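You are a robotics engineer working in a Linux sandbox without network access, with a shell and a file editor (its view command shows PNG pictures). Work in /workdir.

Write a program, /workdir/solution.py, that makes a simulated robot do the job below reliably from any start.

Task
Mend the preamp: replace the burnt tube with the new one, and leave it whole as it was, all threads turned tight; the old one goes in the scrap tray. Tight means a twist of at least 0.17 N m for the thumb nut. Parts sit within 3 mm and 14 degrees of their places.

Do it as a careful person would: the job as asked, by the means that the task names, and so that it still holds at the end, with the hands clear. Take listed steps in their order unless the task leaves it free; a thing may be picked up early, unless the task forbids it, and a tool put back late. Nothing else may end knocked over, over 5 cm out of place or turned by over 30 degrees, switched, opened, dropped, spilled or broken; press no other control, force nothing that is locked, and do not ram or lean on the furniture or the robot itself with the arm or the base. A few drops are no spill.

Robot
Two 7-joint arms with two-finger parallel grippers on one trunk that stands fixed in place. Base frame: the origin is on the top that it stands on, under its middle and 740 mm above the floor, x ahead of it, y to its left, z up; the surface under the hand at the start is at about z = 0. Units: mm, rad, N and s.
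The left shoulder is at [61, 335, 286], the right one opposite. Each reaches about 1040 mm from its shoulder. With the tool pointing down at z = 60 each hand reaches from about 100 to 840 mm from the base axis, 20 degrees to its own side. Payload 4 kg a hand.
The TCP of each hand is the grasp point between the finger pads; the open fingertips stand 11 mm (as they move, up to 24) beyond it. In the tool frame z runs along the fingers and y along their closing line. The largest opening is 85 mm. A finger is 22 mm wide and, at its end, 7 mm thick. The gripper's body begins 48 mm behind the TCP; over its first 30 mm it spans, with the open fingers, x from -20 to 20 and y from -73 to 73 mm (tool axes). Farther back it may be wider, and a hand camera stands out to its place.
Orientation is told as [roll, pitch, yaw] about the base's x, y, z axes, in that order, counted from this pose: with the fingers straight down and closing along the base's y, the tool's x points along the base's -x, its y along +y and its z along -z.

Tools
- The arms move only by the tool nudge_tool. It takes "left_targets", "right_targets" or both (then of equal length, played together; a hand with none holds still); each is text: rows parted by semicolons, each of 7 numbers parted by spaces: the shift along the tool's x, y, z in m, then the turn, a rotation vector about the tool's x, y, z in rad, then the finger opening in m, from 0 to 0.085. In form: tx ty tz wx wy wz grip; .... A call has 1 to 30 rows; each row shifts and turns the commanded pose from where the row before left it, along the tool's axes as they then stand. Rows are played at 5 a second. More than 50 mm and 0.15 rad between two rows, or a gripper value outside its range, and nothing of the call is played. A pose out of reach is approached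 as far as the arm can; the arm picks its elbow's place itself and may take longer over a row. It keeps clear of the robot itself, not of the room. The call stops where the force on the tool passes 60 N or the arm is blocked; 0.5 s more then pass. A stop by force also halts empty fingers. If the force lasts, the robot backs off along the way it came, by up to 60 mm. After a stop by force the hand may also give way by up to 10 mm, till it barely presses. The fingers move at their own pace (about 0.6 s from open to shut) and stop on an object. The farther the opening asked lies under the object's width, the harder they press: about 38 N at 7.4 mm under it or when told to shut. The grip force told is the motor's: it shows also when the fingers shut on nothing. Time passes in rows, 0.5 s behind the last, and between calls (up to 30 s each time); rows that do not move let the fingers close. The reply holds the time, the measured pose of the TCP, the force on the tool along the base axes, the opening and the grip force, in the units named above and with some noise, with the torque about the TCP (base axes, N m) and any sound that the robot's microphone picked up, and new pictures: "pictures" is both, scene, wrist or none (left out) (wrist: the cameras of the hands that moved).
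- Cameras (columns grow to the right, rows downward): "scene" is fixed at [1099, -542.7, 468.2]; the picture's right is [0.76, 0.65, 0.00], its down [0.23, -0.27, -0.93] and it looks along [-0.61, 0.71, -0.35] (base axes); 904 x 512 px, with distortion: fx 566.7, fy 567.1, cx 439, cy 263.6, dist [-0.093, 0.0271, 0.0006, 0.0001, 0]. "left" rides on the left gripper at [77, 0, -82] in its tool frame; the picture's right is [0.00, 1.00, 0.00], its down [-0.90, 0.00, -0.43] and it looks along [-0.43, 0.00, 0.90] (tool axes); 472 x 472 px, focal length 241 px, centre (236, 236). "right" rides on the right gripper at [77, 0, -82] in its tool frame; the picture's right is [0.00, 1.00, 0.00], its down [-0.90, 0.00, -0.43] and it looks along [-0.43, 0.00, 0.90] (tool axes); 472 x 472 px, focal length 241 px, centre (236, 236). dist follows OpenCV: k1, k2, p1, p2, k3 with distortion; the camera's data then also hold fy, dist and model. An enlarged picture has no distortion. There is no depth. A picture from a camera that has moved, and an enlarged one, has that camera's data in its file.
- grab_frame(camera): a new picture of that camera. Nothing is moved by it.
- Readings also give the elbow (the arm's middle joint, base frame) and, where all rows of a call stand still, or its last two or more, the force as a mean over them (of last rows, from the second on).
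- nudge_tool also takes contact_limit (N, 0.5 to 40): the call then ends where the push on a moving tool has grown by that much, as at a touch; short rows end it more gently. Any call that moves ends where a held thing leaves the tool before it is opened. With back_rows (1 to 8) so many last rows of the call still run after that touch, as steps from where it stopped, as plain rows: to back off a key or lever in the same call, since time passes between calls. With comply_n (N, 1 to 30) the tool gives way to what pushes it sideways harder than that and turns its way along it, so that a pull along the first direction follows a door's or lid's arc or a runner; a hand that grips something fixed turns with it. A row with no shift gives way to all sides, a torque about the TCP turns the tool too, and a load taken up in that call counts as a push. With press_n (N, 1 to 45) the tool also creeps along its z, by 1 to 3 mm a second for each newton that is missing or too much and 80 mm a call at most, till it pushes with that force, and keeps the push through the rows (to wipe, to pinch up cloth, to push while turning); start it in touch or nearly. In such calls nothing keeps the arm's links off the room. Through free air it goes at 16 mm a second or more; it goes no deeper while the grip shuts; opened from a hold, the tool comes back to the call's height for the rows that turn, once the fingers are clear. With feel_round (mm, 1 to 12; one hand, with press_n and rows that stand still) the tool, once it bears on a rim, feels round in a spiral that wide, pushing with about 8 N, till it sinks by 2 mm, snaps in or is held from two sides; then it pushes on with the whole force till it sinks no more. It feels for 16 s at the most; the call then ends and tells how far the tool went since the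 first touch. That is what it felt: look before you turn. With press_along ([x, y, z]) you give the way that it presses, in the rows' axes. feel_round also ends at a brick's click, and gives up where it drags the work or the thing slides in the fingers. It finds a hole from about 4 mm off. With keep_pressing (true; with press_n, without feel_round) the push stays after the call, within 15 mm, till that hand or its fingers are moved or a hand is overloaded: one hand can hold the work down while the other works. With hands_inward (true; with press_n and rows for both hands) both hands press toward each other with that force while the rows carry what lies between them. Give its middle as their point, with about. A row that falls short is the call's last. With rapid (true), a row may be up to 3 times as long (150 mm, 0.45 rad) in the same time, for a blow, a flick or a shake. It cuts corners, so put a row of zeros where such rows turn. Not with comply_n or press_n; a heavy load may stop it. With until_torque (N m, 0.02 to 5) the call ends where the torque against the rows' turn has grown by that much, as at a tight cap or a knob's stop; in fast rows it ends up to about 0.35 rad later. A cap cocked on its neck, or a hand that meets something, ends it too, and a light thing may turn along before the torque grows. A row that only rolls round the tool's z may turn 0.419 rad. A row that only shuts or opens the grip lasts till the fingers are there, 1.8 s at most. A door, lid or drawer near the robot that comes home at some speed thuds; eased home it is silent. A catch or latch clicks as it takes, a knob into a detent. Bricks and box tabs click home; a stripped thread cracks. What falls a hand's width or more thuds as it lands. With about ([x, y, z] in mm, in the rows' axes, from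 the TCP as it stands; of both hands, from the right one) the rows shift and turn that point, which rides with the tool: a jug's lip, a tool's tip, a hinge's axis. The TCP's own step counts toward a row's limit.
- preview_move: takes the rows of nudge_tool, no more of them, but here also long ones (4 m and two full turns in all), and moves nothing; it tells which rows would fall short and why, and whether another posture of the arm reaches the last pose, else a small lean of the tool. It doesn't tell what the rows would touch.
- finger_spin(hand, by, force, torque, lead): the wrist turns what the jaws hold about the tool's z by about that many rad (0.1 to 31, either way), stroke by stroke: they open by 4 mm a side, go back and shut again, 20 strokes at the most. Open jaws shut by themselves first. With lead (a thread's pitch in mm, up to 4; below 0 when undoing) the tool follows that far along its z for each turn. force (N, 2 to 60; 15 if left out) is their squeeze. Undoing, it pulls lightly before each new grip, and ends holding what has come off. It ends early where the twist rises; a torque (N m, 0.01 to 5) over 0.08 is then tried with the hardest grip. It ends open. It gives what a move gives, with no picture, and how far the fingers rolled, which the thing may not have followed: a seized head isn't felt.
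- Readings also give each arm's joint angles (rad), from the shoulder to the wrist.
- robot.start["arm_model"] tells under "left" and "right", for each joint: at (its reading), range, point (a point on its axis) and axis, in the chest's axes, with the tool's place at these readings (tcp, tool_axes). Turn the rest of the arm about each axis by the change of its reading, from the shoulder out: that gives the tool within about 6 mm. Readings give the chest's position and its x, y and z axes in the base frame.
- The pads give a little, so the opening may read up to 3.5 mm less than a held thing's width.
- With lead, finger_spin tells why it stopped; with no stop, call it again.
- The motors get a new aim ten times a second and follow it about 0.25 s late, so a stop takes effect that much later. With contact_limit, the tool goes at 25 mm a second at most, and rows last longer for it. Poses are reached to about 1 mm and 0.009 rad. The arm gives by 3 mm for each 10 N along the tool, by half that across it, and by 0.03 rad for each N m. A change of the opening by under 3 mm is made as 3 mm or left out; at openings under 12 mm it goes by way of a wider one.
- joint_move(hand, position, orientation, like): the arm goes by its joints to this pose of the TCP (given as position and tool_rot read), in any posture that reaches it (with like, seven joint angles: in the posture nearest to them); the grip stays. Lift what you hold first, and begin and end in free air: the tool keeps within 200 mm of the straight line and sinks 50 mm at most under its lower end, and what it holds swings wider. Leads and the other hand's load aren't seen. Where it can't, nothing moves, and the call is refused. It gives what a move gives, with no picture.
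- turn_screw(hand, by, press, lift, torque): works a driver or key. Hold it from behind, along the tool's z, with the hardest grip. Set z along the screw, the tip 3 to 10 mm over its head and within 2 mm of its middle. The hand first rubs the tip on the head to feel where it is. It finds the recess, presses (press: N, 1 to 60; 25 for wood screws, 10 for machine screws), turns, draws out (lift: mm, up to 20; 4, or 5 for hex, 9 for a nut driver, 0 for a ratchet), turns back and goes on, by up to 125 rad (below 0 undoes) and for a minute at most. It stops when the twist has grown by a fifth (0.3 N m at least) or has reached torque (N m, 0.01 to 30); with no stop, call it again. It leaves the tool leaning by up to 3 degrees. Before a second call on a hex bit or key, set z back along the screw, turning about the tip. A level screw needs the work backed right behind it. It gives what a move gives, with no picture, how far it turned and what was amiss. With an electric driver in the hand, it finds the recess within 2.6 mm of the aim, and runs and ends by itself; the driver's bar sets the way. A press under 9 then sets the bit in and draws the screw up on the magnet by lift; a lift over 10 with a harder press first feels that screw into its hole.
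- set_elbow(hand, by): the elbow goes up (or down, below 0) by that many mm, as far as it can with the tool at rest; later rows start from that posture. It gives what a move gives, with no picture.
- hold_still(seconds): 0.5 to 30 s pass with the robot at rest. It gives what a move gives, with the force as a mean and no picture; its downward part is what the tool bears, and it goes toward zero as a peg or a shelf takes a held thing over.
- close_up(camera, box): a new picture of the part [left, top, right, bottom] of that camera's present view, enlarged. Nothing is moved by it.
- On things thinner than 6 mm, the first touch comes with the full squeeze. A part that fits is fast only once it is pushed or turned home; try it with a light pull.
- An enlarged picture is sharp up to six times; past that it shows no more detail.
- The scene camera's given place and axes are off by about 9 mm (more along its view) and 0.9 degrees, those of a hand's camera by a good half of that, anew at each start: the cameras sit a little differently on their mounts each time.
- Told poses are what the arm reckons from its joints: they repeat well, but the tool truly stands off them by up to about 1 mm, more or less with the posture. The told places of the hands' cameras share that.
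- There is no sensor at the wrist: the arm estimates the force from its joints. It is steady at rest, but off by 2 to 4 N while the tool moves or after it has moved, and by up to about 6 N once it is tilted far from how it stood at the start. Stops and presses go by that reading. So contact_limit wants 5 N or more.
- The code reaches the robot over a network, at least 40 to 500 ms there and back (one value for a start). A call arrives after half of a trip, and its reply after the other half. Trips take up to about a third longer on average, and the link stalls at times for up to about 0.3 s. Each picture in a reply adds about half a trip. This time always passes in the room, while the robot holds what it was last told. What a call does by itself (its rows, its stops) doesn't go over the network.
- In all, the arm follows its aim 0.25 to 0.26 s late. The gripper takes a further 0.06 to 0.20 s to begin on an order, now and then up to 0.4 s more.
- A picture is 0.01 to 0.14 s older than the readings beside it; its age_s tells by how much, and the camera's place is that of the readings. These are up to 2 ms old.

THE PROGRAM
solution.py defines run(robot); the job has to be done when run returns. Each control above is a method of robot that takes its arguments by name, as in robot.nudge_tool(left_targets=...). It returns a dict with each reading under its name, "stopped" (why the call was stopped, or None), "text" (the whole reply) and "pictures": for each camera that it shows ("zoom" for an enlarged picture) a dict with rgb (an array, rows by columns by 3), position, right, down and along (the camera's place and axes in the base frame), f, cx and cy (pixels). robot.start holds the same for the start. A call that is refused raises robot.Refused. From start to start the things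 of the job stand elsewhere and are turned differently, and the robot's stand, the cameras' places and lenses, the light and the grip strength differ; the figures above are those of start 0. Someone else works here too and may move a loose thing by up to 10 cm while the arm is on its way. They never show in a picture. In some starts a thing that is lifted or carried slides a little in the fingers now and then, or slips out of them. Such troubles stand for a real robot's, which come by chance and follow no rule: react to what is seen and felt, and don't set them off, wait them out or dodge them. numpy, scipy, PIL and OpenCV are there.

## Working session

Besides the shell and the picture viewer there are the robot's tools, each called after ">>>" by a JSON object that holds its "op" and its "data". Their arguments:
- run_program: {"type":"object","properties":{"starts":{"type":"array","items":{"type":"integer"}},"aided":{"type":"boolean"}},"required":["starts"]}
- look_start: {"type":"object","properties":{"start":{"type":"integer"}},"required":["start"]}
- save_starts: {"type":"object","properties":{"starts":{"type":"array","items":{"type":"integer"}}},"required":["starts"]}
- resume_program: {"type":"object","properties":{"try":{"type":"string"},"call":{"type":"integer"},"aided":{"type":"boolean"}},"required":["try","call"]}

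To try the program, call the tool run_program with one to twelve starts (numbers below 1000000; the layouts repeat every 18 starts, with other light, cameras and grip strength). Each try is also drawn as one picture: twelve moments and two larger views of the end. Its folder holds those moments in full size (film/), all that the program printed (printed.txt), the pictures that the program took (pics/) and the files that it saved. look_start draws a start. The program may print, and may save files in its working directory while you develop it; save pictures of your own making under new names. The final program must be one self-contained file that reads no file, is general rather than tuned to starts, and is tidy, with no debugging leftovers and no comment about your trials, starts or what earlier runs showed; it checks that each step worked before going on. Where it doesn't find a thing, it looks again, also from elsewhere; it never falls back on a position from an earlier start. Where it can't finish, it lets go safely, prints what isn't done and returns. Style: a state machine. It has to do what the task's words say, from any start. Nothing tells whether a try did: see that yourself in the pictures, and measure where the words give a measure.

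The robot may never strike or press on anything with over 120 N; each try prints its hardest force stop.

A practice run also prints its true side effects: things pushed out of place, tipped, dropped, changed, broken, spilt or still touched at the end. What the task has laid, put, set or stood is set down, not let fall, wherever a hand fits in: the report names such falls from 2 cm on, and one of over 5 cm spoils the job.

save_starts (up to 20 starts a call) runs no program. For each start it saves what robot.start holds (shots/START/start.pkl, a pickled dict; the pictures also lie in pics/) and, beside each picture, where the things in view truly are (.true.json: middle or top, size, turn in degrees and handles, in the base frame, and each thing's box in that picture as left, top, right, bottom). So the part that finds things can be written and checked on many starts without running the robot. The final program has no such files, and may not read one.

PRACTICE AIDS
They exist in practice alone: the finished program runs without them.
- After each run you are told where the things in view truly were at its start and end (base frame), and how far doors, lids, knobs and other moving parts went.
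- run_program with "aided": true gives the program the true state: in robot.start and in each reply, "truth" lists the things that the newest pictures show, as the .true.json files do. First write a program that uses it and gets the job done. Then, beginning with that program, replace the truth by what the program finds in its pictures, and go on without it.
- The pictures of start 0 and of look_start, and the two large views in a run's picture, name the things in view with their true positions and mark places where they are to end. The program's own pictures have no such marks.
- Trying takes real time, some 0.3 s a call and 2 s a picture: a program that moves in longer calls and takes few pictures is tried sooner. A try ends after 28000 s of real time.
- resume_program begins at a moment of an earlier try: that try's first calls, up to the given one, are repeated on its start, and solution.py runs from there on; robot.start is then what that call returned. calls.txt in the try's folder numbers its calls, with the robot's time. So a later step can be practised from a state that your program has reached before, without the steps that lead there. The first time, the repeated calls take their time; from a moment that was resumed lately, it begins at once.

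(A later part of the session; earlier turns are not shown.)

```bash
cd /workdir/dev; cat job.py
```

```text
# ---------------------------------------------------------------- the job

SWING, NUT_GAP, NUT_GRIP, TUBE_GAP, CAGE_GAP = 0.6, 32.0, 12.0, 37.0, 68.0
SEATED = DECK + FLANGE + NUT_HEIGHT
STROKE_RISE = 2 * SWING / (2 * math.pi)


class Job(Bench):
    """The state machine: each state is one checked step, and next_state reads what is still to do."""

    def __init__(self, robot):
        super().__init__(robot)
        self.finished = self.keyed = False
        self.target = self.burnt_side = None

    def next_state(self):
        if self.station is None:
            return self.survey,
        if self.preamp.status == "lost":
            return self.refind_preamp,
        inside = self.old.status != "scrapped" or self.new.status != "plugged" or self.good.status != "plugged"
        for arm in self.arms:
            if arm.load in self.nuts:
                return (self.park_nut if inside or self.cage.status != "fitted" else self.start_nut), arm
            if arm.load is self.cage:
                return (self.park_cage if inside else self.fit_cage), arm
            if arm.load is self.old:
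                return self.scrap_old_tube, arm
            if arm.load is self.new:
                return (self.plug_new_tube if self.keyed else self.stand_new_tube), arm
        if self.new.status in ("loose", "lost"):
            return self.fetch_new_tube,
        if inside:
            for nut in self.nuts:
                if nut.status in ("tight", "threaded"):
                    return self.unscrew_nut, nut
                if nut.status == "lost":
                    return self.take_nut, nut
            if self.cage.status != "parked":
                return self.take_cage,
            if self.old.status != "scrapped":
                return self.take_old_tube,
            if self.new.status == "standing":
                return self.take_new_tube,
            return self.press_tube, self.new if self.new.status != "plugged" else self.good
        if self.cage.status != "fitted":
            return self.take_cage,
        for nut in self.nuts:
            if nut.status != "tight":
                return (self.screw_nut if nut.status == "threaded" else self.take_nut), nut
        return (self.withdraw,) if not self.finished else None

    def run(self):
        setbacks = collections.Counter()
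        while True:
            step = self.next_state()
            if step is None:
                return
            state, *arguments = step
            try:
                state(*arguments)
            except Trouble as trouble:
                print(f"{state.__name__}: {trouble}")
                setbacks[state.__name__] += 1
                if setbacks[state.__name__] > 4:
                    return

    # Getting to know the bench

    def survey(self):
        views = [arm.view(arm.lens) for arm in self.arms]
        frame, score = search(views, self.preamp.pattern(0), vec(500, 0, 0), 350, 10, self.preamp.turns)[0]
        self.mount_on(frame)
        self.station = frame
        views = [view for arm in self.arms[::-1] for view in self.calibrate(arm)]
        self.station = self.preamp.frame
        for thing, side in ((self.block, -1), (self.tray, 1)):
            near = self.station(0, 205 * side, 20)
            if not any(self.recognise(thing, view, near, 110) for view in views[::-1]):
                self.find(thing, near)

    def mount_on(self, frame):
        """Places the preamp with its cage and nuts."""
        self.preamp.frame, self.cage.frame = frame, frame.lifted(DECK)
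        for nut in self.nuts:
            nut.frame = frame.moved((0, nut.side * STUD_SPAN, SEATED))

    def calibrate(self, arm):
        """Finds how a hand's camera sits on its mount, from three looks at the preamp."""
        start, views = self.preamp.frame, []
        for roll, distance in ((1.1, 220), (0, 150), (-1.1, 150)):
            self.hover(arm, start(-20, 60 * arm.sign, 70), distance, roll * arm.sign)
            views.append(arm.look())

        def outline(values, view):
            view.place(values[:6])
            self.mount_on(start.moved((*values[6:8], 0), (0, 0, values[8])))
            return Edges.joined(*(thing.edges(view, thing.frame).behind(view, self.boxes(thing))
                                  for thing in [self.preamp, self.cage] + self.nuts))

        values, share = fit(views, outline, np.zeros(9), [5, 4, 8, 0.007, 0.007, 0.007, 10, 10, 0.06],
                            (18, 14, 10, 7, 4, 2.5, 1.5, 1, 1))
        for view in views:
            outline(values, view)
        if share < 0.5:
            self.station = None
            raise Trouble("the preamp's outline does not fit")
        arm.mount, around = values[:6], self.preamp.frame.out(border((-150, -155), (95, 155), BOARD_TOP, 15.0))
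        board = np.vstack([view.colours(around)[view.shows(around, self.boxes())] for view in views])
        gain = BOARD_COLOUR / np.median(board, axis=0)
        arm.gain[:] = gain / np.prod(gain) ** (1 / 3)
        return views

    def refind_preamp(self):
        raise Trouble("not yet")

    # The new tube goes upright into the holder

    def fetch_new_tube(self):
        tube = self.new
        near = tube.middle(tube.frame) if tube.frame else self.block.frame.p
        tube.status, self.keyed = "loose", False
        arm, view = self.find(tube, near)
        plan = self.plan_tube(tube, [1.3, 1.05, 1.57], [tube.frame], self.round_about(self.block.frame))
        if plan is None:
            raise Trouble("no grasp leads from the new tube to the holder")
        arm, grasp, _, self.target = plan
        self.take_lying_tube(arm, tube, grasp, view)

    @staticmethod
    def round_about(frame):
        return [frame.moved((0, 0, 0), (0, 0, angle)) for angle in np.radians(np.arange(0, 360, 20))]

    def take_lying_tube(self, arm, tube, grasp, first):
        self.travel(arm, (tube.frame @ grasp).lifted(40), TUBE_GAP)
        view = arm.look(tube.middle(tube.frame), 60)
        before = tube.middle(tube.frame)
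        frame, share = self.locate(tube, [view], tube.frame, (1.5, 3, 3, 0.1, 0.03, 0), tube.reaches)
        if share < tube.least_share or np.linalg.norm(tube.middle(frame) - before) > 6:
            raise Trouble(f"the {tube.name} is no longer where it was seen")
        both, share = self.locate(tube, [first, view], frame, tube.spread, (2, 1.2, 0.8))
        tube.frame = both if share > tube.least_share else frame
        tube.frame = Frame(tube.frame.p, axes(UP, tube.frame.R[:, 2]))
        self.descend(arm, tube.frame @ grasp)
        arm.seize(tube)
        self.rise(arm, 25)

    def stand_new_tube(self, arm):
        tube = self.new
        self.travel(arm, arm.carrying(self.target).lifted(24))
        self.see_load(arm, arm.look(tube.middle(arm.tool @ arm.hold), 60))
        arm.move(arm.carrying(self.target).lifted(18))
        if not self.lower(arm, self.target, 5.0):
            self.rise(arm, 20)
            raise Trouble("the new tube's spigot did not go into the holder")
        arm.release(TUBE_GAP + 5, "standing")
        self.rise(arm, 70)

    # Thumb nuts

    def nut_pose(self, nut, height, roll=0.0):
        """The tool over a stud with its camera away from the cage, to grip a nut whose top is this high."""
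        stud = self.preamp.stud(nut.side)
        return Frame(at_height(stud.p, height + NUT_GRIP), hand_down(stud.yaw + nut.side * math.pi / 2 + roll))

    def nut_arm(self, nut):
        poses = [self.nut_pose(nut, height, roll) for height in (SEATED, SEATED + 45) for roll in (-SWING, 0, SWING)]
        return max(self.arms, key=lambda arm: arm.ease(*poses))

    def reach_nut(self, nut, height, doubt):
        """Brings the open fingers round a nut on its stud; gives the arm and the nut's height."""
        arm = self.nut_arm(nut)
        self.travel(arm, self.nut_pose(nut, height + 22), NUT_GAP + 4)
        self.see_preamp(arm.look(), (8, 5, 3, 1.5))
        height = self.see_nut_on_stud(arm, nut, height, doubt)
        arm.grip = NUT_GAP
        self.descend(arm, self.nut_pose(nut, height))
        return arm, height

    def strokes(self, arm, nut, height, way, count):
        """Turns a nut off (way 1) or on (-1) by short strokes that keep clear of the cage; ends gripping it."""
        for first in range(0, count, 3):
            rows = []
            for _ in range(min(3, count - first)):
                rows += arm.rest(1, NUT_GAP) + arm.line(self.nut_pose(nut, height, -way * SWING), arc=0.41)
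                rows += arm.rest(1) + arm.rest(1, 0.0)
                height = max(height + way * STROKE_RISE, SEATED)
                rows += arm.line(self.nut_pose(nut, height, way * SWING), arc=0.41) + arm.rest(1)
            if arm.play(rows) or abs(arm.opening - nut.width) > 2:
                arm.set_grip(NUT_GAP)
                self.rise(arm, 25)
                raise Trouble(f"the {nut.name} could not be turned")
        return height

    def check_nut(self, arm, nut, height):
        """Lets go of a nut on its stud and measures its height."""
        arm.set_grip(NUT_GAP)
        arm.play(arm.line(self.nut_pose(nut, height), arc=0.41) + arm.rest(2))
        return self.see_nut_on_stud(arm, nut, height, 1.5)

    def unscrew_nut(self, nut):
        arm, height = self.reach_nut(nut, nut.frame.p[2], 0.3 if nut.status == "tight" else 1.5)
        nut.status = "threaded"
        for _ in range(14):
            count = int(np.clip(math.ceil((SEATED + 6.1 - height) / STROKE_RISE), 2, 12))
            height = self.check_nut(arm, nut, self.strokes(arm, nut, height, 1, count))
            if height > SEATED + 5.5:
                arm.settle(self.nut_pose(nut, height))
                arm.seize(nut)
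                low = arm.tool.p[2]
                arm.play(arm.line(arm.aim.lifted(3.5)) + arm.rest(2))
                if arm.tool.p[2] - low > 2.2 and not arm.feel(12.0, limit=9.0, step=3.0):
                    return
                arm.move(self.nut_pose(nut, height))
                arm.release(NUT_GAP, "threaded")
        raise Trouble(f"the {nut.name} does not come off")

    def nut_grasps(self, top):
        return [Frame(top + NUT_GRIP * UP, hand_down(self.preamp.frame.yaw + angle))
                for angle in np.radians(np.arange(0, 360, 30))]

    def park_nut(self, arm):
        nut = arm.load
        boxes = self.obstacles()
        spots = [(35, 110), (-38, 105), (35, 85), (90, 160), (-100, 160)]
        options = []
        for rank, (u, v) in enumerate(spots):
            spot = self.preamp.frame(u, v * nut.side, 0)
            for pose in self.nut_grasps(at_height(spot, self.floor(spot) + NUT_HEIGHT)):
                away = abs(wrap(pose.yaw - arm.aim.yaw))
                margin = self.margin(arm, pose.lifted(1), NUT_GAP, boxes, nut.points(arm.hold) - vec(0, 0, 6))
                options.append((min(margin, 15) - 2 * rank - away, pose))
        pose = max(options, key=lambda option: option[0])[1]
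        self.travel(arm, pose.lifted(18))
        if not self.lower(arm, pose @ arm.hold, 6.0):
            self.rise(arm, 20)
            raise Trouble(f"the {nut.name}'s place is not free")
        arm.release(NUT_GAP, "parked")
        self.rise(arm, 30)

    def take_nut(self, nut):
        arm, near = self.nut_arm(nut), nut.frame.p
        for attempt in range(2):
            if attempt or nut.status == "lost":
                nut.status = "parked"
                self.find(nut, near)
            boxes, stud = self.obstacles(nut), self.nut_pose(nut, SEATED)
            pose = max(self.nut_grasps(nut.frame.p), key=lambda pose: min(
                self.margin(arm, pose.lifted(1), NUT_GAP, boxes), 15) - abs(wrap(pose.yaw - stud.yaw)))
            self.travel(arm, pose.lifted(25), NUT_GAP + 8)
            if self.recognise(nut, arm.look(nut.frame.p, 30), nut.frame.p, 10):
                break
        else:
            raise Trouble(f"the {nut.name} is no longer where it was seen")
        arm.grip = NUT_GAP
        self.descend(arm, Frame(nut.frame.p + NUT_GRIP * UP, pose.R))
        nut.frame = level(*nut.frame.p, pose.yaw)
        arm.seize(nut)
        self.rise(arm, 10)

    def start_nut(self, arm):
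        nut, stud = arm.load, Stud("stud")
        self.travel(arm, self.nut_pose(nut, STUD_TOP + NUT_HEIGHT + 30))
        self.see_preamp(arm.look(), (8, 5, 3, 1.5))
        guess = self.preamp.stud(nut.side)
        view = arm.look(guess.p + 18 * UP, 42)
        self.see_load(arm, view)
        tip, share = self.locate(stud, [view], guess, (1.5, 1.5, 0, 0, 0, 0), (2, 1.2, 0.7, 0.4))
        if share > 0.5:
            self.shift_preamp(Frame(self.preamp.frame.p + tip.p - guess.p, self.preamp.frame.R))
        place = level(*self.preamp.stud(nut.side).p[:2], SEATED + 6, (arm.aim @ arm.hold).yaw)
        for shift in [vec(0, 0, 0)] + [1.4 * heading(place.yaw + k * math.pi / 3) for k in (0, 3, 1, 4, 2, 5)]:
            trial = Frame(place.p + shift, place.R)
            arm.move(arm.carrying(trial).lifted(11), step=10.0)
            if self.lower(arm, trial, 2.5):
                arm.release(NUT_GAP, "threaded")
                return
            self.rise(arm, 4)
        self.rise(arm, 20)
        raise Trouble(f"the {nut.name} did not go onto its stud")

    def screw_nut(self, nut):
        arm, height = self.reach_nut(nut, nut.frame.p[2], 1.5)
        for _ in range(8):
            count = int(np.clip(math.ceil((height - SEATED) / STROKE_RISE) + 2, 3, 12))
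            before, height = height, self.check_nut(arm, nut, self.strokes(arm, nut, height, -1, count))
            if height < SEATED + 0.7 and before < SEATED + 0.7:
                nut.status = "tight"
                self.rise(arm, 30)
                return
        raise Trouble(f"the {nut.name} does not go down")

    # The cage

    def cage_grasp(self, end):
        return Frame((0, 0, CAGE_HEIGHT - 1), hand_down(end * math.pi / 2))

    def cage_spots(self):
        return [self.station.moved((u, v, BOARD_TOP)) for v in (0, -50, 50, -100, 100) for u in (112, 130)]

    def plan_cage(self, arms, grasps):
        """The best arm, grasp and parking place for carrying the cage between the preamp and the board."""
        cage, boxes, plans = self.cage, self.obstacles(self.cage), []
        seat = self.preamp.frame.lifted(DECK)
        for arm, grasp in itertools.product(arms, grasps):
            spots = self.cage_spots() if cage.status in ("fitted", "held") else [cage.frame]
            for rank, spot in enumerate(spots):
                points = cage.points(grasp.inverse()) - vec(0, 0, 10)
                margin = min(self.margin(arm, spot @ grasp, CAGE_GAP, boxes, points, 140),
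                             20 + 0.3 * arm.ease(seat @ grasp, (seat @ grasp).lifted(90)))
                plans.append((margin - 0.3 * rank, arm, grasp, spot))
        return max(plans, key=lambda plan: plan[0])[1:]

    def take_cage(self):
        cage = self.cage
        if cage.status == "lost":
            cage.status = "parked"
            self.find(cage, cage.frame.p)
        if abs(wrap(cage.frame.yaw - self.preamp.frame.yaw)) > math.pi / 2:
            cage.frame = cage.frame.moved((0, 0, 0), (0, 0, math.pi))
        arm, grasp, _ = self.plan_cage(self.arms, [self.cage_grasp(1), self.cage_grasp(-1)])
        self.travel(arm, (cage.frame @ grasp).lifted(45), CAGE_GAP)
        view = arm.look()
        frame, share = self.locate(cage, [view], cage.frame, cage.spread, cage.reaches)
        if share < cage.least_share:
            cage.status = "lost"
            raise Trouble("the cage is no longer where it was seen")
        cage.frame, fitted = frame, cage.status == "fitted"
        self.descend(arm, frame @ grasp)
        arm.seize(cage)
        if fitted:
            for tube, side in ((self.old, 1), (self.good, -1)):
                tube.frame = tube.frame or self.preamp.socket(side)
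            if arm.feel(24.0, limit=15.0, step=3.0):
                arm.move(frame @ grasp, step=5.0)
                arm.release(CAGE_GAP, "fitted")
                self.rise(arm, 40)
                raise Trouble("the cage is caught")
        self.rise(arm, 66 if fitted else 20)

    def park_cage(self, arm):
        _, _, spot = self.plan_cage([arm], [arm.hold.inverse()])
        self.travel(arm, arm.carrying(spot).lifted(15))
        if not self.lower(arm, spot, 5.0):
            self.rise(arm, 30)
            raise Trouble("the cage's place is not free")
        arm.release(CAGE_GAP, "parked")
        self.rise(arm, 40)

    def fit_cage(self, arm):
        self.travel(arm, arm.carrying(self.preamp.frame.lifted(152)))
        for height in (100, STUD_TOP + 5):
            view = arm.look()
            self.see_load(arm, view)
            self.cage.frame = view.tool @ arm.hold
            try:
                self.see_preamp(view)
            finally:
                self.cage.frame = None
            arm.move(arm.carrying(self.preamp.frame.lifted(arm.aim.p[2] - CAGE_HEIGHT)))
            arm.move(arm.carrying(self.preamp.frame.lifted(height)), step=8.0)
        seat = self.preamp.frame.lifted(DECK)
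        for u, v, yaw in ((0, 0, 0), (0, 1.5, 0), (0, -1.5, 0), (1.5, 0, 0), (-1.5, 0, 0), (0, 0, 0.016), (0, 0, -0.016)):
            trial = seat.moved((u, v, 0), (0, 0, yaw))
            arm.move(arm.carrying(trial).lifted(21), step=8.0)
            if self.lower(arm, trial):
                arm.release(CAGE_GAP, "fitted")
                self.rise(arm, 40)
                return
            self.rise(arm, 4)
        self.rise(arm, 70)
        raise Trouble("the cage did not go onto its studs")

    # The tubes

    def tell_tubes_apart(self):
        """The burnt tube is the one whose mirrored dome has turned white."""
        middle = self.preamp.frame(0, 0, 120)
        arm = self.nearest_arm(middle)
        self.hover(arm, middle, 110)
        view = arm.look()
        self.see_preamp(view)
        cap = np.vstack([circle(radius, GLASS_HEIGHT + math.sqrt(GLASS_RADIUS ** 2 - radius ** 2), 12) for radius in (3, 6, 9)])
        pale = {side: np.median(view.colours(self.preamp.socket(side).out(cap)).min(axis=1)) for side in (-1, 1)}
        self.burnt_side = max(pale, key=pale.get)
        self.old.frame, self.good.frame = (self.preamp.socket(side * self.burnt_side) for side in (1, -1))

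    def tray_beds(self):
        tray = self.tray.frame
        return [lying(*tray(0, 0, BASE_RADIUS), tray.yaw + angle) for angle in (0, math.pi)]

    def take_old_tube(self):
        tube = self.old
        if tube.status == "plugged":
            self.tell_tubes_apart()
        self.find(self.tray, self.tray.frame.p)
        if tube.status == "plugged":
            plan = self.plan_tube(tube, [0.87, 1.05, 0.7], self.round_about(tube.frame), self.tray_beds())
            if plan is None:
                raise Trouble("no grasp leads from the burnt tube to the tray")
            arm, grasp, source, _ = plan
            self.travel(arm, (source @ grasp).lifted(45), TUBE_GAP)
            tube.frame = source
            frame, share = self.locate(tube, [arm.look(tube.middle(source), 65)], source, (2, 2, 1, 0, 0, 0), tube.reaches)
            if share < 0.3:
                raise Trouble("the burnt tube is not where it was seen")
            tube.frame = frame
            self.descend(arm, frame @ grasp)
            arm.seize(tube)
            arm.move(arm.aim.lifted(22), step=3.0)
            self.rig.heard("pop")
        else:
            near, tube.status = tube.middle(tube.frame), "loose"
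            _, view = self.find(tube, near)
            plan = self.plan_tube(tube, [1.57, 1.3, 1.85], [tube.frame], self.tray_beds())
            if plan is None:
                raise Trouble("no grasp leads from the burnt tube to the tray")
            self.take_lying_tube(plan[0], tube, plan[1], view)

    def scrap_old_tube(self, arm):
        tube, boxes = self.old, self.obstacles()
        beds = self.tray_beds()
        bed = max(beds, key=lambda bed: self.margin(arm, arm.carrying(bed), TUBE_GAP, boxes))
        self.travel(arm, arm.carrying(bed).lifted(32))
        self.see_load(arm, arm.look(tube.middle(arm.tool @ arm.hold), 60))
        arm.move(arm.carrying(bed).lifted(10), step=10.0)
        if not self.lower(arm, bed, 8.0):
            self.rise(arm, 30)
            raise Trouble("the burnt tube did not get down into the tray")
        arm.release(TUBE_GAP, "scrapped")
        self.rise(arm, 50)

    def take_new_tube(self):
        tube = self.new
        arm, views = self.nearest_arm(tube.frame.p), []
        for roll in (0, 2.0, -2.0, 1.0, -1.0):
            self.hover(arm, tube.middle(tube.frame), 85, roll, 30)
            views.append(arm.look(tube.middle(tube.frame), 50))
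            frame, share = self.locate(tube, views, Frame(at_height(tube.frame.p, BLOCK_TOP), yawed(0)),
                                       (4, 4, 0.5, 0.03, 0.03, 0), tube.reaches)
            if share < tube.least_share:
                tube.status = "lost"
                raise Trouble("the new tube does not stand in the holder")
            keyed = tube.keyed(views[-1], frame)
            tube.frame = keyed or frame
            if keyed:
                break
        else:
            raise Trouble("the new tube's key stripe is not seen")
        socket, boxes = self.preamp.socket(self.burnt_side), self.obstacles(tube)
        grasps = [Frame((0, 0, TUBE_HEIGHT - 5), hand_down(angle)) for angle in (0.5, -0.5, 0, 0.9, -0.9)]
        arm, grasp = max(itertools.product(self.arms, grasps), key=lambda plan: min(
            self.margin(plan[0], tube.frame @ plan[1], TUBE_GAP, boxes, lift=100),
            self.margin(plan[0], socket @ plan[1], TUBE_GAP, boxes, lift=100)))
        self.travel(arm, (tube.frame @ grasp).lifted(40), TUBE_GAP + 6)
        view = arm.look(tube.middle(tube.frame), 50)
        tube.frame, share = self.locate(tube, [view], tube.frame, (2, 2, 0.5, 0.01, 0.01, 0), tube.reaches)
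        if share < tube.least_share:
            tube.status = "lost"
            raise Trouble("the new tube is no longer in the holder")
        self.descend(arm, tube.frame @ grasp)
        arm.seize(tube)
        self.keyed = True
        self.rise(arm, 22)

    def plug_new_tube(self, arm):
        tube = self.new
        self.travel(arm, arm.carrying(self.preamp.socket(self.burnt_side)).lifted(26))
        self.see_preamp(arm.look())
        view = arm.look(tube.middle(arm.tool @ arm.hold), 50)
        self.see_load(arm, view)
        keyed = tube.keyed(view, view.tool @ arm.hold)
        if keyed:
            arm.hold = view.tool.inverse() @ keyed
        socket = self.preamp.socket(self.burnt_side)
        arm.move(arm.carrying(socket).lifted(16), step=8.0)
        if not self.lower(arm, socket, 3.5):
            self.rise(arm, 20)
            raise Trouble("the new tube did not go into the socket")
        self.rig.heard("snap")
        arm.feel(-24.0, limit=27.0)
        home = self.rig.heard("snap")
        arm.release(TUBE_GAP - 2, "plugged" if home else "unseated")
        tube.frame = socket
        self.rise(arm, 45)

    def press_tube(self, tube):
        raise Trouble("not yet")

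    def withdraw(self):
        for arm in self.arms:
            self.fly(arm, arm.home)
        self.finished = True


def run(robot):
    Job(robot).run()
```

```bash
cd /workdir/dev; cat vision.py things.py
```

```text
# ---------------------------------------------------------------- pictures and edge fitting

CAMERA_AT = vec(77.0, 0.0, -82.0)
CAMERA_AXES = axes(vec(0.0, 1.0, 0.0), vec(-0.4305, 0.0, 0.9026))
BRIGHT, DARK, ANY = unit([1, 1, 1]), unit([-1, -1, -1]), np.zeros(3)
RED = unit([0.7, -0.7, -0.1])

# Middle and spread of each paint in log brightness, warmth and redness.
PALETTE = {"brown": [(4.65, 0.48, 0.16), (0.45, 0.13, 0.08)],
           "wood": [(5.05, 0.50, -0.11), (0.40, 0.15, 0.08)],
           "cream": [(5.30, 0.12, -0.04), (0.28, 0.11, 0.07)],
           "white": [(5.58, 0.03, -0.02), (0.08, 0.10, 0.07)],
           "grey": [(4.55, 0.08, 0.02), (0.28, 0.14, 0.08)],
           "black": [(3.75, 0.02, 0.02), (0.40, 0.16, 0.10)],
           "red": [(4.85, 0.76, 0.60), (0.45, 0.25, 0.18)],
           "brass": [(5.05, 1.05, -0.42), (0.45, 0.35, 0.20)]}


class View:
    """A hand camera's picture, placed by the tool's pose and the camera's mount."""

    def __init__(self, picture, tool, opening, mount, gain):
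        self.image = picture["rgb"].astype(np.float32)
        self.f, self.centre = picture["f"], vec(picture["cx"], picture["cy"]) - 0.5
        self.tool, self.gripper, self.gain = tool, gripper_boxes(tool, opening), gain
        self.place(mount)

    def place(self, mount):
        self.camera = Frame(self.tool(*(CAMERA_AT + mount[:3])),
                            self.tool.R @ turn(mount[3:]) @ CAMERA_AXES)
        self.eye = self.camera.p

    def project(self, points):
        local = self.camera.into(points)
        return self.centre + self.f * local[..., :2] / np.maximum(local[..., 2:], 1.0)

    def scale(self, point):
        """Pixels for each millimetre at a point."""
        return self.f / max(self.camera.into(point)[2], 1.0)

    def on_level(self, pixel, z):
        ray = self.camera.R @ np.append((pixel - self.centre) / self.f, 1.0)
        return self.eye + ray * (z - self.eye[2]) / ray[2]

    def shows(self, points, boxes=(), margin=1.5):
        pixels = self.project(points)
        seen = ((pixels > 2) & (pixels < vec(*self.image.shape[1::-1]) - 3)).all(axis=-1)
        seen &= self.camera.into(points)[..., 2] > 20
        for box in self.gripper + list(boxes):
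            seen &= ~box.hides(self.eye, points, margin)
        return seen

    def blurred(self, sigma):
        return cv2.GaussianBlur(self.image, (0, 0), sigma)

    def colours(self, points, sigma=0.7):
        return sample(self.blurred(sigma), self.project(points))


def sample(image, pixels):
    """Interpolated values of an image at an array of (column, row) places."""
    flat = pixels.reshape(-1, 2)
    planes = [map_coordinates(plane, flat.T[::-1], order=1, mode="nearest")
              for plane in np.moveaxis(np.atleast_3d(image), 2, 0)]
    return np.stack(planes, axis=-1).reshape(pixels.shape[:-1] + (-1,))


class Edges:
    """Model edge points, each with a direction along the edge and one toward its inner side."""

    def __init__(self, points, along, inward, contrast, seen=True):
        self.points = points
        self.along, self.inward, self.contrast = (np.broadcast_to(a, points.shape)
                                                  for a in (along, inward, contrast))
        self.seen = np.broadcast_to(seen, len(points)).copy()

    @staticmethod
    def joined(*parts):
        return Edges(*(np.concatenate([getattr(part, name) for part in parts])
                       for name in ("points", "along", "inward", "contrast", "seen")))

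    def behind(self, view, boxes):
        """Drops the points that these boxes hide."""
        sight = view.eye - self.points
        lifted = self.points + 3.0 * sight / np.linalg.norm(sight, axis=1, keepdims=True)
        for box in boxes:
            self.seen &= ~box.hides(view.eye, lifted, 0.7)
        return self

    def normals(self, view):
        """Their places in a picture, and the unit normals that point to the inner side there."""
        pixels = view.project(self.points)
        along = view.project(self.points + 0.1 * self.along) - pixels
        normals = along[:, ::-1] * vec(-1, 1) / (np.linalg.norm(along, axis=1, keepdims=True) + 1e-9)
        side = ((view.project(self.points + 0.1 * self.inward) - pixels) * normals).sum(axis=1)
        return pixels, normals * np.where(side < 0, -1, 1)[:, None]


def segment(a, b, inner, contrast, count, seen=True):
    share = (np.arange(count)[:, None] + 1) / (count + 1)
    return Edges(a + share * (b - a), unit(b - a), unit(inner - (a + b) / 2), contrast, seen)


def ring(frame, radius, height, contrast, count=40):
    """A circle round a frame's z axis."""
    angle = np.arange(count) * 2 * math.pi / count
    radial = np.outer(np.cos(angle), frame.R[:, 0]) + np.outer(np.sin(angle), frame.R[:, 1])
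    return Edges(frame(0, 0, height) + radius * radial, np.cross(frame.R[:, 2], radial), -radial, contrast)


def rim(view, frame, radius, height, end, contrast, count=40):
    """The part of a cylinder's upper (end=1) or lower (-1) rim that lies on its silhouette."""
    edges = ring(frame, radius, height, contrast, count)
    sight = edges.points - view.eye
    wall_seen = (sight * edges.inward).sum(axis=1) > 0
    face_seen = end * (sight @ frame.R[:, 2]) < 0
    edges.seen &= wall_seen != face_seen
    edges.inward = edges.inward - end * frame.R[:, 2]
    return edges


def flanks(view, frame, radius, low, high, contrast, count=8):
    """The two straight sides of a cylinder's silhouette."""
    eye = frame.into(view.eye)
    spread = math.acos(min(radius / math.hypot(*eye[:2]), 1.0))
    parts = []
    for angle in (bearing(eye) - spread, bearing(eye) + spread):
        x, y, _ = radius * heading(angle)
        parts.append(segment(frame(x, y, low), frame(x, y, high), frame(0, 0, (low + high) / 2), contrast, count))
    return Edges.joined(*parts)


def dome(view, frame, radius, height, contrast, count=24):
    """The silhouette of a half ball on a frame's z axis."""
    sight = frame(0, 0, height) - view.eye
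    share = radius ** 2 / (sight @ sight)
    facing = Frame(frame(0, 0, height) - share * sight, axes(frame.R @ vec(0.1, 0.2, 1.0), sight))
    edges = ring(facing, radius * math.sqrt(max(1 - share, 0.01)), 0.0, contrast, count)
    edges.seen &= frame.into(edges.points)[:, 2] > height
    return edges


def rectangle(frame, low, high, height, contrast, pitch=10.0, inset=0.0):
    """A level outline; inset leaves out rounded corners."""
    corners = [frame(x, y, height) for x, y in (low, (high[0], low[1]), high, (low[0], high[1]))]
    parts = []
    for a, b in zip(corners, corners[1:] + corners[:1]):
        cut = inset * unit(b - a)
        count = max(1, round(np.linalg.norm(b - a) / pitch + 0.01))
        parts.append(segment(a + cut, b - cut, np.mean(corners, axis=0), contrast, count))
    return Edges.joined(*parts)


def silhouette(view, box, contrast, pitch=10.0):
    """The edges of a box that part a seen face from an unseen one."""
    eye, corners = box.frame.into(view.eye), (box.low, box.high)
    middle = box.frame.out((box.low + box.high) / 2)
    facing = (eye < box.low, eye > box.high)
    parts = []
    for k, i, j in ((0, 1, 2), (1, 2, 0), (2, 0, 1)):
        for s, t in ((0, 0), (0, 1), (1, 0), (1, 1)):
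            ends = np.array(corners)
            ends[:, i], ends[:, j] = corners[s][i], corners[t][j]
            count = max(1, round((box.high[k] - box.low[k]) / pitch + 0.01))
            parts.append(segment(*box.frame.out(ends), middle, contrast, count, facing[s][i] != facing[t][j]))
    return Edges.joined(*parts)


def edge_offsets(view, edges, reach):
    """For each model point: its pixel, its normal, the way to the best edge on it, and that edge's step."""
    pixels, normals = edges.normals(view)
    reach = max(reach * view.scale(edges.points.mean(axis=0)), 2.0)
    pace = max(reach / 12, 0.35)
    sigma = max(pace, view.f / 1100, 0.6)
    offsets = np.arange(-math.ceil(reach / pace) - 2, math.ceil(reach / pace) + 3) * pace
    lines = pixels[:, None] + offsets[:, None] * normals[:, None]
    image, aside = view.blurred(sigma), 2 * sigma * normals[:, None, ::-1] * vec(-1, 1)
    profile = sum(sample(image, lines + k * aside) for k in (-1, 0, 1)) / 3
    slope = np.gradient(profile, axis=1) / pace * 2.5 * math.hypot(sigma, 0.8)
    step = np.where(edges.contrast.any(axis=1)[:, None], (slope * edges.contrast[:, None]).sum(axis=2),
                    np.linalg.norm(slope, axis=2))
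    peak = (step[:, 1:-1] >= step[:, :-2]) & (step[:, 1:-1] > step[:, 2:])
    merit = peak * np.sqrt(np.clip(step[:, 1:-1], 0, None)) * np.exp(-(offsets[1:-1] / reach) ** 2)
    best, rows = merit.argmax(axis=1) + 1, np.arange(len(pixels))
    before, top, after = (step[rows, best + k] for k in (-1, 0, 1))
    fine = np.clip(0.5 * (after - before) / np.maximum(2 * top - before - after, 1e-6), -0.5, 0.5)
    seen = edges.seen & view.shows(edges.points)
    return pixels, normals, offsets[best] + fine * pace, top * (merit.max(axis=1) > 0), seen, reach


def fit(views, outline, guess, spread, reaches, least_step=10.0):
    """Draws a model's outline onto the pictures' edges; gives its parameters and the share that fits."""
    guess, spread = np.array(guess, float), np.array(spread, float)
    state, share = np.zeros(len(guess)), 0.0
    for reach in reaches:
        slopes, misses, weights, bands = [], [], [], []
        for view in views:
            edges = outline(guess + state * spread, view)
            pixels, normals, miss, step, seen, band = edge_offsets(view, edges, reach)
            columns = [((view.project(outline(guess + (state + nudge) * spread, view).points) - pixels)
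                        * normals).sum(axis=1) / 1e-3 for nudge in np.eye(len(guess)) * 1e-3]
            slopes.append(np.column_stack(columns)[seen])
            misses.append(miss[seen])
            weights.append(np.clip(step[seen] / least_step - 0.5, 0, 1))
            bands.append(np.full(seen.sum(), band))
        slopes, misses, weights, bands = map(np.concatenate, (slopes, misses, weights, bands))
        if len(misses) < 12:
            return guess, 0.0
        change = np.zeros(len(guess))
        for width in (1.0, 0.6, 0.4, 0.3, 0.3):
            left = misses - slopes @ change
            trust = weights / (1 + (left / (width * bands)) ** 2) ** 2 / (0.5 * bands) ** 2
            change = np.linalg.solve(slopes.T @ (trust[:, None] * slopes) + np.eye(len(guess)),
                                     slopes.T @ (trust * misses) - state)
        state += change
        share = float(np.mean(weights * (abs(misses - slopes @ change) < 0.5 * bands)))
    return guess + state * spread, share


def paints(colours):
    """How likely each colour is each paint of the palette, along a new last axis."""
    red, green, blue = np.moveaxis(np.log(colours + 15), -1, 0)
    shade = np.stack([(red + green + blue) / 3, red - blue, red - 2 * green + blue], axis=-1)
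    centres, spreads = np.moveaxis(np.array(list(PALETTE.values())), 1, 0)
    odds = np.exp(-0.5 * (((shade[..., None, :] - centres) / spreads) ** 2).sum(axis=-1)) + 1e-5
    return odds / odds.sum(axis=-1, keepdims=True)


def likeness(chances, names):
    """From -1 to 1: whether these are the named paints, or with "not" in front any others."""
    names = names.split()
    value = 2 * chances[..., [name in names for name in PALETTE]].sum(axis=-1) - 1
    return -value if names[0] == "not" else value


def search(views, patches, middle, radius, pitch, yaws, boxes=(), count=3):
    """Level frames near a place at which a pattern of painted patches best matches, best first."""
    inner = math.ceil(radius / pitch)
    margin = math.ceil(max(np.hypot(*points.T[:2]).max() for points, _ in patches) / pitch) + 1
    span = np.arange(-inner - margin, inner + margin + 1) * pitch
    grid = np.stack(np.meshgrid(middle[0] + span, middle[1] + span, [0.0], indexing="ij"), axis=-1)[:, :, 0]
    size, scores = 2 * inner + 1, np.zeros((len(yaws), 2 * inner + 1, 2 * inner + 1))
    for points, names in patches:
        plane, total, number = grid + points[0, 2] * UP, 0.0, 0
        for view in views:
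            blur = max(0.5, 0.35 * pitch * view.scale(at_height(middle, points[0, 2])))
            seen = view.shows(plane, boxes)
            total, number = total + seen * likeness(paints(view.gain * view.colours(plane, blur)), names), number + seen
        match = total / np.maximum(number, 1) / len(points) / len(patches)
        for score, yaw in zip(scores, yaws):
            for i, j, _ in np.round(points @ yawed(yaw).T / pitch).astype(int) + margin:
                score += match[i:i + size, j:j + size]
    found = []
    for _ in range(count):
        k, i, j = np.unravel_index(scores.argmax(), scores.shape)
        found.append((level(*grid[i + margin, j + margin], yaws[k]), float(scores[k, i, j])))
        near = margin // 2 + 1
        scores[:, max(i - near, 0):i + near + 1, max(j - near, 0):j + near + 1] = -1
    return found


# ---------------------------------------------------------------- the things of the job

BOARD_TOP, DECK, BLOCK_TOP, TRAY_FLOOR = 9.0, 63.0, 25.0, 13.0
STUD_SPAN, STUD_TOP, SOCKET_SPAN, SOCKET_TOP = 94.0, 80.0, 25.0, 66.0
FLANGE, CAGE_HEIGHT, NUT_HEIGHT = 3.0, 86.0, 15.0
BASE_RADIUS, BASE_HEIGHT, GLASS_RADIUS, GLASS_HEIGHT, SPIGOT = 15.3, 20.0, 14.0, 57.5, 12.0
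TUBE_HEIGHT = GLASS_HEIGHT + GLASS_RADIUS
BOARD_COLOUR = vec(154, 106, 87)


def patch(low, high, z, pitch):
    """Level points that fill a rectangle."""
    return np.unique(Box(ORIGIN, (*low, z), (*high, z)).points(pitch), axis=0)


def border(low, high, z, pitch):
    return rectangle(ORIGIN, low, high, z, ANY, pitch).points


def circle(radius, z, count):
    return ring(ORIGIN, radius, z, ANY, count).points


class Thing:
    """Something on the bench: its shape, where it was last seen, and how far the job is with it."""
    size, width, height = 50.0, None, 0.0
    floors, grain, turns = [BOARD_TOP], 4.0, np.radians(np.arange(0, 180, 7.5))
    survey_height, least_score, least_share = 240.0, 0.3, 0.5
    spread, play, reaches = (4, 4, 0, 0, 0, 0.1), None, (6, 4, 2.5, 1.5, 1, 0.7)

    def __init__(self, name, status=None):
        self.name, self.status, self.frame = name, status, None

    def middle(self, frame):
        box = self.boxes(frame)[0]
        return frame.out((box.low + box.high) / 2)

    def points(self, frame):
        return np.vstack([box.points(25.0) for box in self.boxes(frame)])

    def resting(self, spot, floor):
        """Its frame when it rests at a level frame that the search has found."""
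        return spot.lifted(floor + self.height)


class Preamp(Thing):
    """Its frame lies at table height midway between the studs, with x toward the knobs."""
    size = 170.0
    turns = np.radians(np.arange(0, 360, 6.0))

    def boxes(self, frame):
        return [Box(frame, (-119.8, -124.6, BOARD_TOP), (49.8, 124.6, DECK)),
                Box(frame, (-116, -112, DECK), (-62, 112, 114)),
                Box(frame, (50, -112, 22), (65, -58, 50))]

    def edges(self, view, frame):
        chassis, *fittings = self.boxes(frame)
        return silhouette(view, chassis, BRIGHT, 7.0).behind(view, fittings)

    def pattern(self, z):
        return [(border((-45, -116), (42, 116), z + DECK, 25.0), "cream white wood"),
                (np.vstack([patch((-102, y), (-78, y + 44), z + 110, 22.0) for y in (-95, 48)]), "grey black"),
                (border((-145, -150), (80, 150), z + 30, 25.0), "brown red")]

    def stud(self, side):
        return self.frame.moved((0, side * STUD_SPAN, STUD_TOP))

    def socket(self, side):
        return self.frame.moved((0, side * SOCKET_SPAN, SOCKET_TOP))


class Cage(Thing):
    """Its frame lies in the middle of its foot, with y along the flanges."""
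    size, width, grain = 120.0, 50.0, 6.0
    play = (3, 0.3, 3, 0.005, 0.04, 0.01)

    def boxes(self, frame):
        return [Box(frame, (-25, -55, 0), (25, 55, CAGE_HEIGHT)), Box(frame, (-14, -108, 0), (14, 108, FLANGE))]

    def edges(self, view, frame):
        body, flanges = self.boxes(frame)
        return Edges.joined(silhouette(view, body, DARK, 8.0).behind(view, [flanges]),
                            silhouette(view, flanges, DARK, 4.0).behind(view, [body]))

    def pattern(self, z):
        return [(patch((-21, -51), (21, 51), z + CAGE_HEIGHT, 10.0), "black grey"),
                (np.vstack([patch((-10, y), (10, y + 30), z + FLANGE, 10.0) for y in (-104, 74)]), "black grey"),
                (border((-22, -116), (22, 116), z, 10.0), "not black grey")]


class Nut(Thing):
    """Its frame lies in the middle of its top face."""
    size, width, height = 24.0, 24.6, NUT_HEIGHT
    floors, grain, turns, survey_height = [BOARD_TOP, DECK], 3.0, [0.0], 190.0
    spread, play, reaches = (2, 2, 0, 0, 0, 0), (2, 0.3, 1, 0, 0.05, 0), (2.5, 1.5, 1, 0.6, 0.4)

    def __init__(self, name, status, side):
        super().__init__(name, status)
        self.side = side

    def boxes(self, frame):
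        return [Box(frame, (-12.5, -12.5, -NUT_HEIGHT), (12.5, 12.5, 0))]

    def edges(self, view, frame):
        return Edges.joined(ring(frame, 12.05, 0.0, ANY), ring(frame, 3.33, 0.0, DARK, 24))

    def pattern(self, z):
        return [(np.vstack([circle(10.0, z + NUT_HEIGHT, 14), circle(6.5, z + NUT_HEIGHT, 8)]), "brass white"),
                (circle(17.0, z + NUT_HEIGHT, 16), "not brass white")]


class Stud(Thing):
    """Its frame lies in the middle of its tip."""
    size = 14.0

    def boxes(self, frame):
        return [Box(frame, (-3, -3, DECK - STUD_TOP), (3, 3, 0))]

    def edges(self, view, frame):
        return Edges.joined(ring(frame, 2.1, 0.0, BRIGHT, 24), flanks(view, frame, 3.0, -12.0, -3.0, BRIGHT))


class Tube(Thing):
    """Its frame lies under its base, with z toward the dome and x toward the key once that is seen."""
    size, width = 55.0, 28.0
    floors, turns = [BOARD_TOP, DECK], np.radians(np.arange(0, 360, 10.0))
    least_score, least_share = 0.22, 0.42
    spread, play = (3, 4, 4, 0.2, 0.1, 0), (3, 0.3, 3, 0.01, 0.1, 0.01)
    glass = "grey black"

    def boxes(self, frame):
        return [Box(frame, (-14.5, -14.5, 0), (14.5, 14.5, TUBE_HEIGHT)), Box(frame, (-6, -6, -SPIGOT), (6, 6, 0))]

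    def edges(self, view, frame):
        collar = ring(frame, BASE_RADIUS, BASE_HEIGHT, DARK, 32)
        sight = collar.points - view.eye
        collar.seen &= (sight * collar.inward).sum(axis=1) > 0.3 * np.linalg.norm(sight, axis=1)
        collar.inward = np.broadcast_to(-frame.R[:, 2], collar.points.shape)
        return Edges.joined(flanks(view, frame, BASE_RADIUS, 0.0, BASE_HEIGHT, DARK), collar,
                            rim(view, frame, BASE_RADIUS, 0.0, -1, DARK, 32),
                            flanks(view, frame, GLASS_RADIUS, BASE_HEIGHT + 3, GLASS_HEIGHT, ANY, 10),
                            dome(view, frame, GLASS_RADIUS, GLASS_HEIGHT, ANY))

    def pattern(self, z):
        return [(patch((-27, -11), (-12, 11), z + 14, 5.0), "black"),
                (patch((-5, -7), (34, 7), z + 14, 5.0), self.glass),
                (border((-44, -20), (46, 20), z + 14, 6.0), "not grey black")]

    def resting(self, spot, floor):
        return lying(*spot(0, 0, floor + BASE_RADIUS), spot.yaw)

    def keyed(self, view, frame):
        """The frame turned to the white stripe on the base, if the picture shows that."""
        angles = np.arange(0, 2 * math.pi, 2 * math.pi / 180)
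        rings = np.array([frame.out(circle(BASE_RADIUS + 0.4, z, len(angles))) for z in (6, 9, 12, 15)])
        pale = np.median(view.colours(rings).min(axis=-1), axis=0)
        pale = (np.roll(pale, 1) + pale + np.roll(pale, -1)) / 3
        ridge = pale - np.maximum(np.roll(pale, 6), np.roll(pale, -6))
        facing = np.cos(angles - bearing(frame.into(view.eye))) > 0.5
        best = int(np.argmax(ridge * (facing & view.shows(rings).all(axis=0))))
        if ridge[best] < 45 or not facing[best]:
            return None
        steps = np.arange(-5, 6)
        weights = np.clip(pale[(best + steps) % len(angles)] - (pale[best] - ridge[best] / 2), 0, None)
        return frame.moved((0, 0, 0), (0, 0, angles[1] * (best + steps @ weights / weights.sum())))

    @staticmethod
    def side_grasp(slant, camera, along):
        """The tool in the tube's frame, coming from its x side at a slant to the axis.

        The camera stands toward the dome (1) or the pins (-1). The fingertips end short of the far
        side, so the tube can be laid down; the pads bear on the glass this far along.
        """
        sine, cosine = math.sin(slant), math.cos(slant)
        offset = 23.5 * sine + 11 * abs(cosine) - 12.5
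        return Frame((offset, 0, along + offset * cosine / sine),
                     axes(camera * vec(-cosine, 0, sine), vec(-sine, 0, -cosine)))


class BurntTube(Tube):
    glass = "grey black brown cream"
    least_share = 0.35


class Block(Thing):
    """The wooden holder on the board; its frame lies at the mouth of its hole."""
    size, least_score = 40.0, 0.55
    turns = np.radians(np.arange(0, 90, 7.5))

    def boxes(self, frame):
        return [Box(frame, (-25, -25, BOARD_TOP - BLOCK_TOP), (25, 25, 0))]

    def edges(self, view, frame):
        return Edges.joined(rectangle(frame, (-25, -25), (25, 25), 0.0, BRIGHT, 5.0), ring(frame, 11.0, 0.0, DARK, 24))

    def pattern(self, z):
        return [(border((-22, -22), (22, 22), BLOCK_TOP, 5.0), "wood cream white brass"),
                (circle(5.0, BLOCK_TOP, 6), "brown black grey"),
                (border((-30, -30), (30, 30), BLOCK_TOP, 6.0), "brown")]

    def resting(self, spot, floor):
        return spot.lifted(BLOCK_TOP)


class Tray(Thing):
    """Its frame lies in the middle of its floor, with x along its length."""
    size, height, grain, least_score = 85.0, 4.0, 6.0, 0.5

    def boxes(self, frame):
        return [Box(frame, (-65, -50, -4), (65, 50, 0)),
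                Box(frame, (-65, -50, 0), (-60, 50, 18)), Box(frame, (60, -50, 0), (65, 50, 18)),
                Box(frame, (-65, -50, 0), (65, -45, 18)), Box(frame, (-65, 45, 0), (65, 50, 18))]

    def edges(self, view, frame):
        return rectangle(frame, (-64, -49), (64, 49), 18.0, RED, 7.0, 10.0)

    def pattern(self, z):
        return [(border((-57, -42), (57, 42), z + 18, 10.0), "red"),
                (border((-74, -59), (74, 59), z + 18, 10.0), "not red")]


def lying(x, y, z, yaw):
    """The frame of a tube that lies with its middle here and its dome toward this bearing."""
    return Frame(vec(x, y, z), axes(UP, heading(yaw))).moved((0, 0, (SPIGOT - TUBE_HEIGHT) / 2))
```

```bash
cd /workdir/dev; ls ../runs/019_start0; cat ../runs/019_start0/printed.txt | head -20; cat lab.py
```

```text
calls.txt
film
film.png
log.txt
pics
printed.txt
s0000.pkl
s0004.pkl
solution.py
survey: the left hand did not get to its pose: it fell short
Traceback (most recent call last):
  File "solution.py", line 1660, in run
    (experiment(job) if 'experiment' in globals() else job.run())
                                                       ~~~~~~~^^
  File "solution.py", line 1136, in run
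    state(*arguments)
    ~~~~~^^^^^^^^^^^^
  File "solution.py", line 1196, in fetch_new_tube
    near = tube.middle(tube.frame) if tube.frame else self.block.frame.p
                                                      ^^^^^^^^^^^^^^^^^^
AttributeError: 'NoneType' object has no attribute 'p'

import pickle, json, glob, os, time, sys
for _f in ('geometry.py','vision.py','things.py','arm.py','bench.py','job.py'):
    if os.path.exists('/workdir/dev/'+_f): exec(compile(open('/workdir/dev/'+_f).read(),_f,'exec'))
np.set_printoptions(precision=2, suppress=True, linewidth=190)
def tool_of(d,h): return Frame(d[h+'_position'], Rotation.from_euler('xyz',d[h+'_tool_rot']).as_matrix()@DOWN)
def load(path, mount=np.zeros(6), by_camera=False):
    c=pickle.load(open(path if path.startswith('/') else '/workdir/runs/'+path+'.pkl','rb')); d=c['last']; h=c['cam']
    tool=tool_of(d,h)
    if by_camera:
        R=axes(np.array(c['right']),np.array(c['along']))@CAMERA_AXES.T; tool=Frame(np.array(c['position'])-R@CAMERA_AT,R)
    v=View(c,tool,d[h+'_opening'],mount,np.ones(3)); v.truth=c.get('truth'); v.name=path; return v
def shot(s,h):
    d=pickle.load(open('/workdir/shots/%d/start.pkl'%s,'rb')); return View(d['pictures'][h],tool_of(d,h),d[h+'_opening'],np.zeros(6),np.ones(3))
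def shot_truth(s):
    T=json.load(open(glob.glob('/workdir/shots/%d/pics/*scene*.true.json'%s)[0])); return T if isinstance(T,list) else T.get('things',T)
def amp_truth(T):
    c=[t for t in T if t['name']=='tube preamp'][0]; y=math.radians(c['yaw']-90); p=vec(*c['centre'])+28*heading(y); return level(p[0],p[1],0,y)
def draw(view, edges=None, up=2, reach=None, pts=None):
    im=cv2.resize(view.image.astype(np.uint8)[:,:,::-1],None,fx=up,fy=up,interpolation=cv2.INTER_CUBIC).copy()
    P=lambda q:(int((q[0]+.5)*up*16-8),int((q[1]+.5)*up*16-8))
    if edges is not None:
        px,n,miss,step,seen,band=edge_offsets(view,edges,reach or 0.5)
        for q,nn,m,s,ok in zip(px,n,miss,step,seen):
            if not ok: continue
            good=s>8 and abs(m)<0.5*band
            cv2.circle(im,P(q),20,(0,255,0) if good else (255,0,255),-1,cv2.LINE_AA,4)
    if pts is not None:
        for q in view.project(np.atleast_2d(pts)): cv2.drawMarker(im,(P(q)[0]//16,P(q)[1]//16),(255,255,0),cv2.MARKER_CROSS,9)
    return im
def sheet(ims,cols,out='/tmp/a.png'):
    h=max(i.shape[0] for i in ims); w=max(i.shape[1] for i in ims)
    W=np.zeros((h*((len(ims)+cols-1)//cols),w*cols,3),np.uint8)
    for k,i in enumerate(ims): W[h*(k//cols):h*(k//cols)+i.shape[0], w*(k%cols):w*(k%cols)+i.shape[1]]=i
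    cv2.imwrite(out,W)
def wire(im, proj, box, col=(0,255,0), up=1):
    c=np.array([[ (box.low,box.high)[(i>>k)&1][k] for k in range(3)] for i in range(8)]); q=(proj(box.frame.out(c))+.5)*up
    for i in range(8):
        for k in range(3):
            if not (i>>k)&1: cv2.line(im,tuple(q[i].astype(int)),tuple(q[i|1<<k].astype(int)),col,1,cv2.LINE_AA)
```

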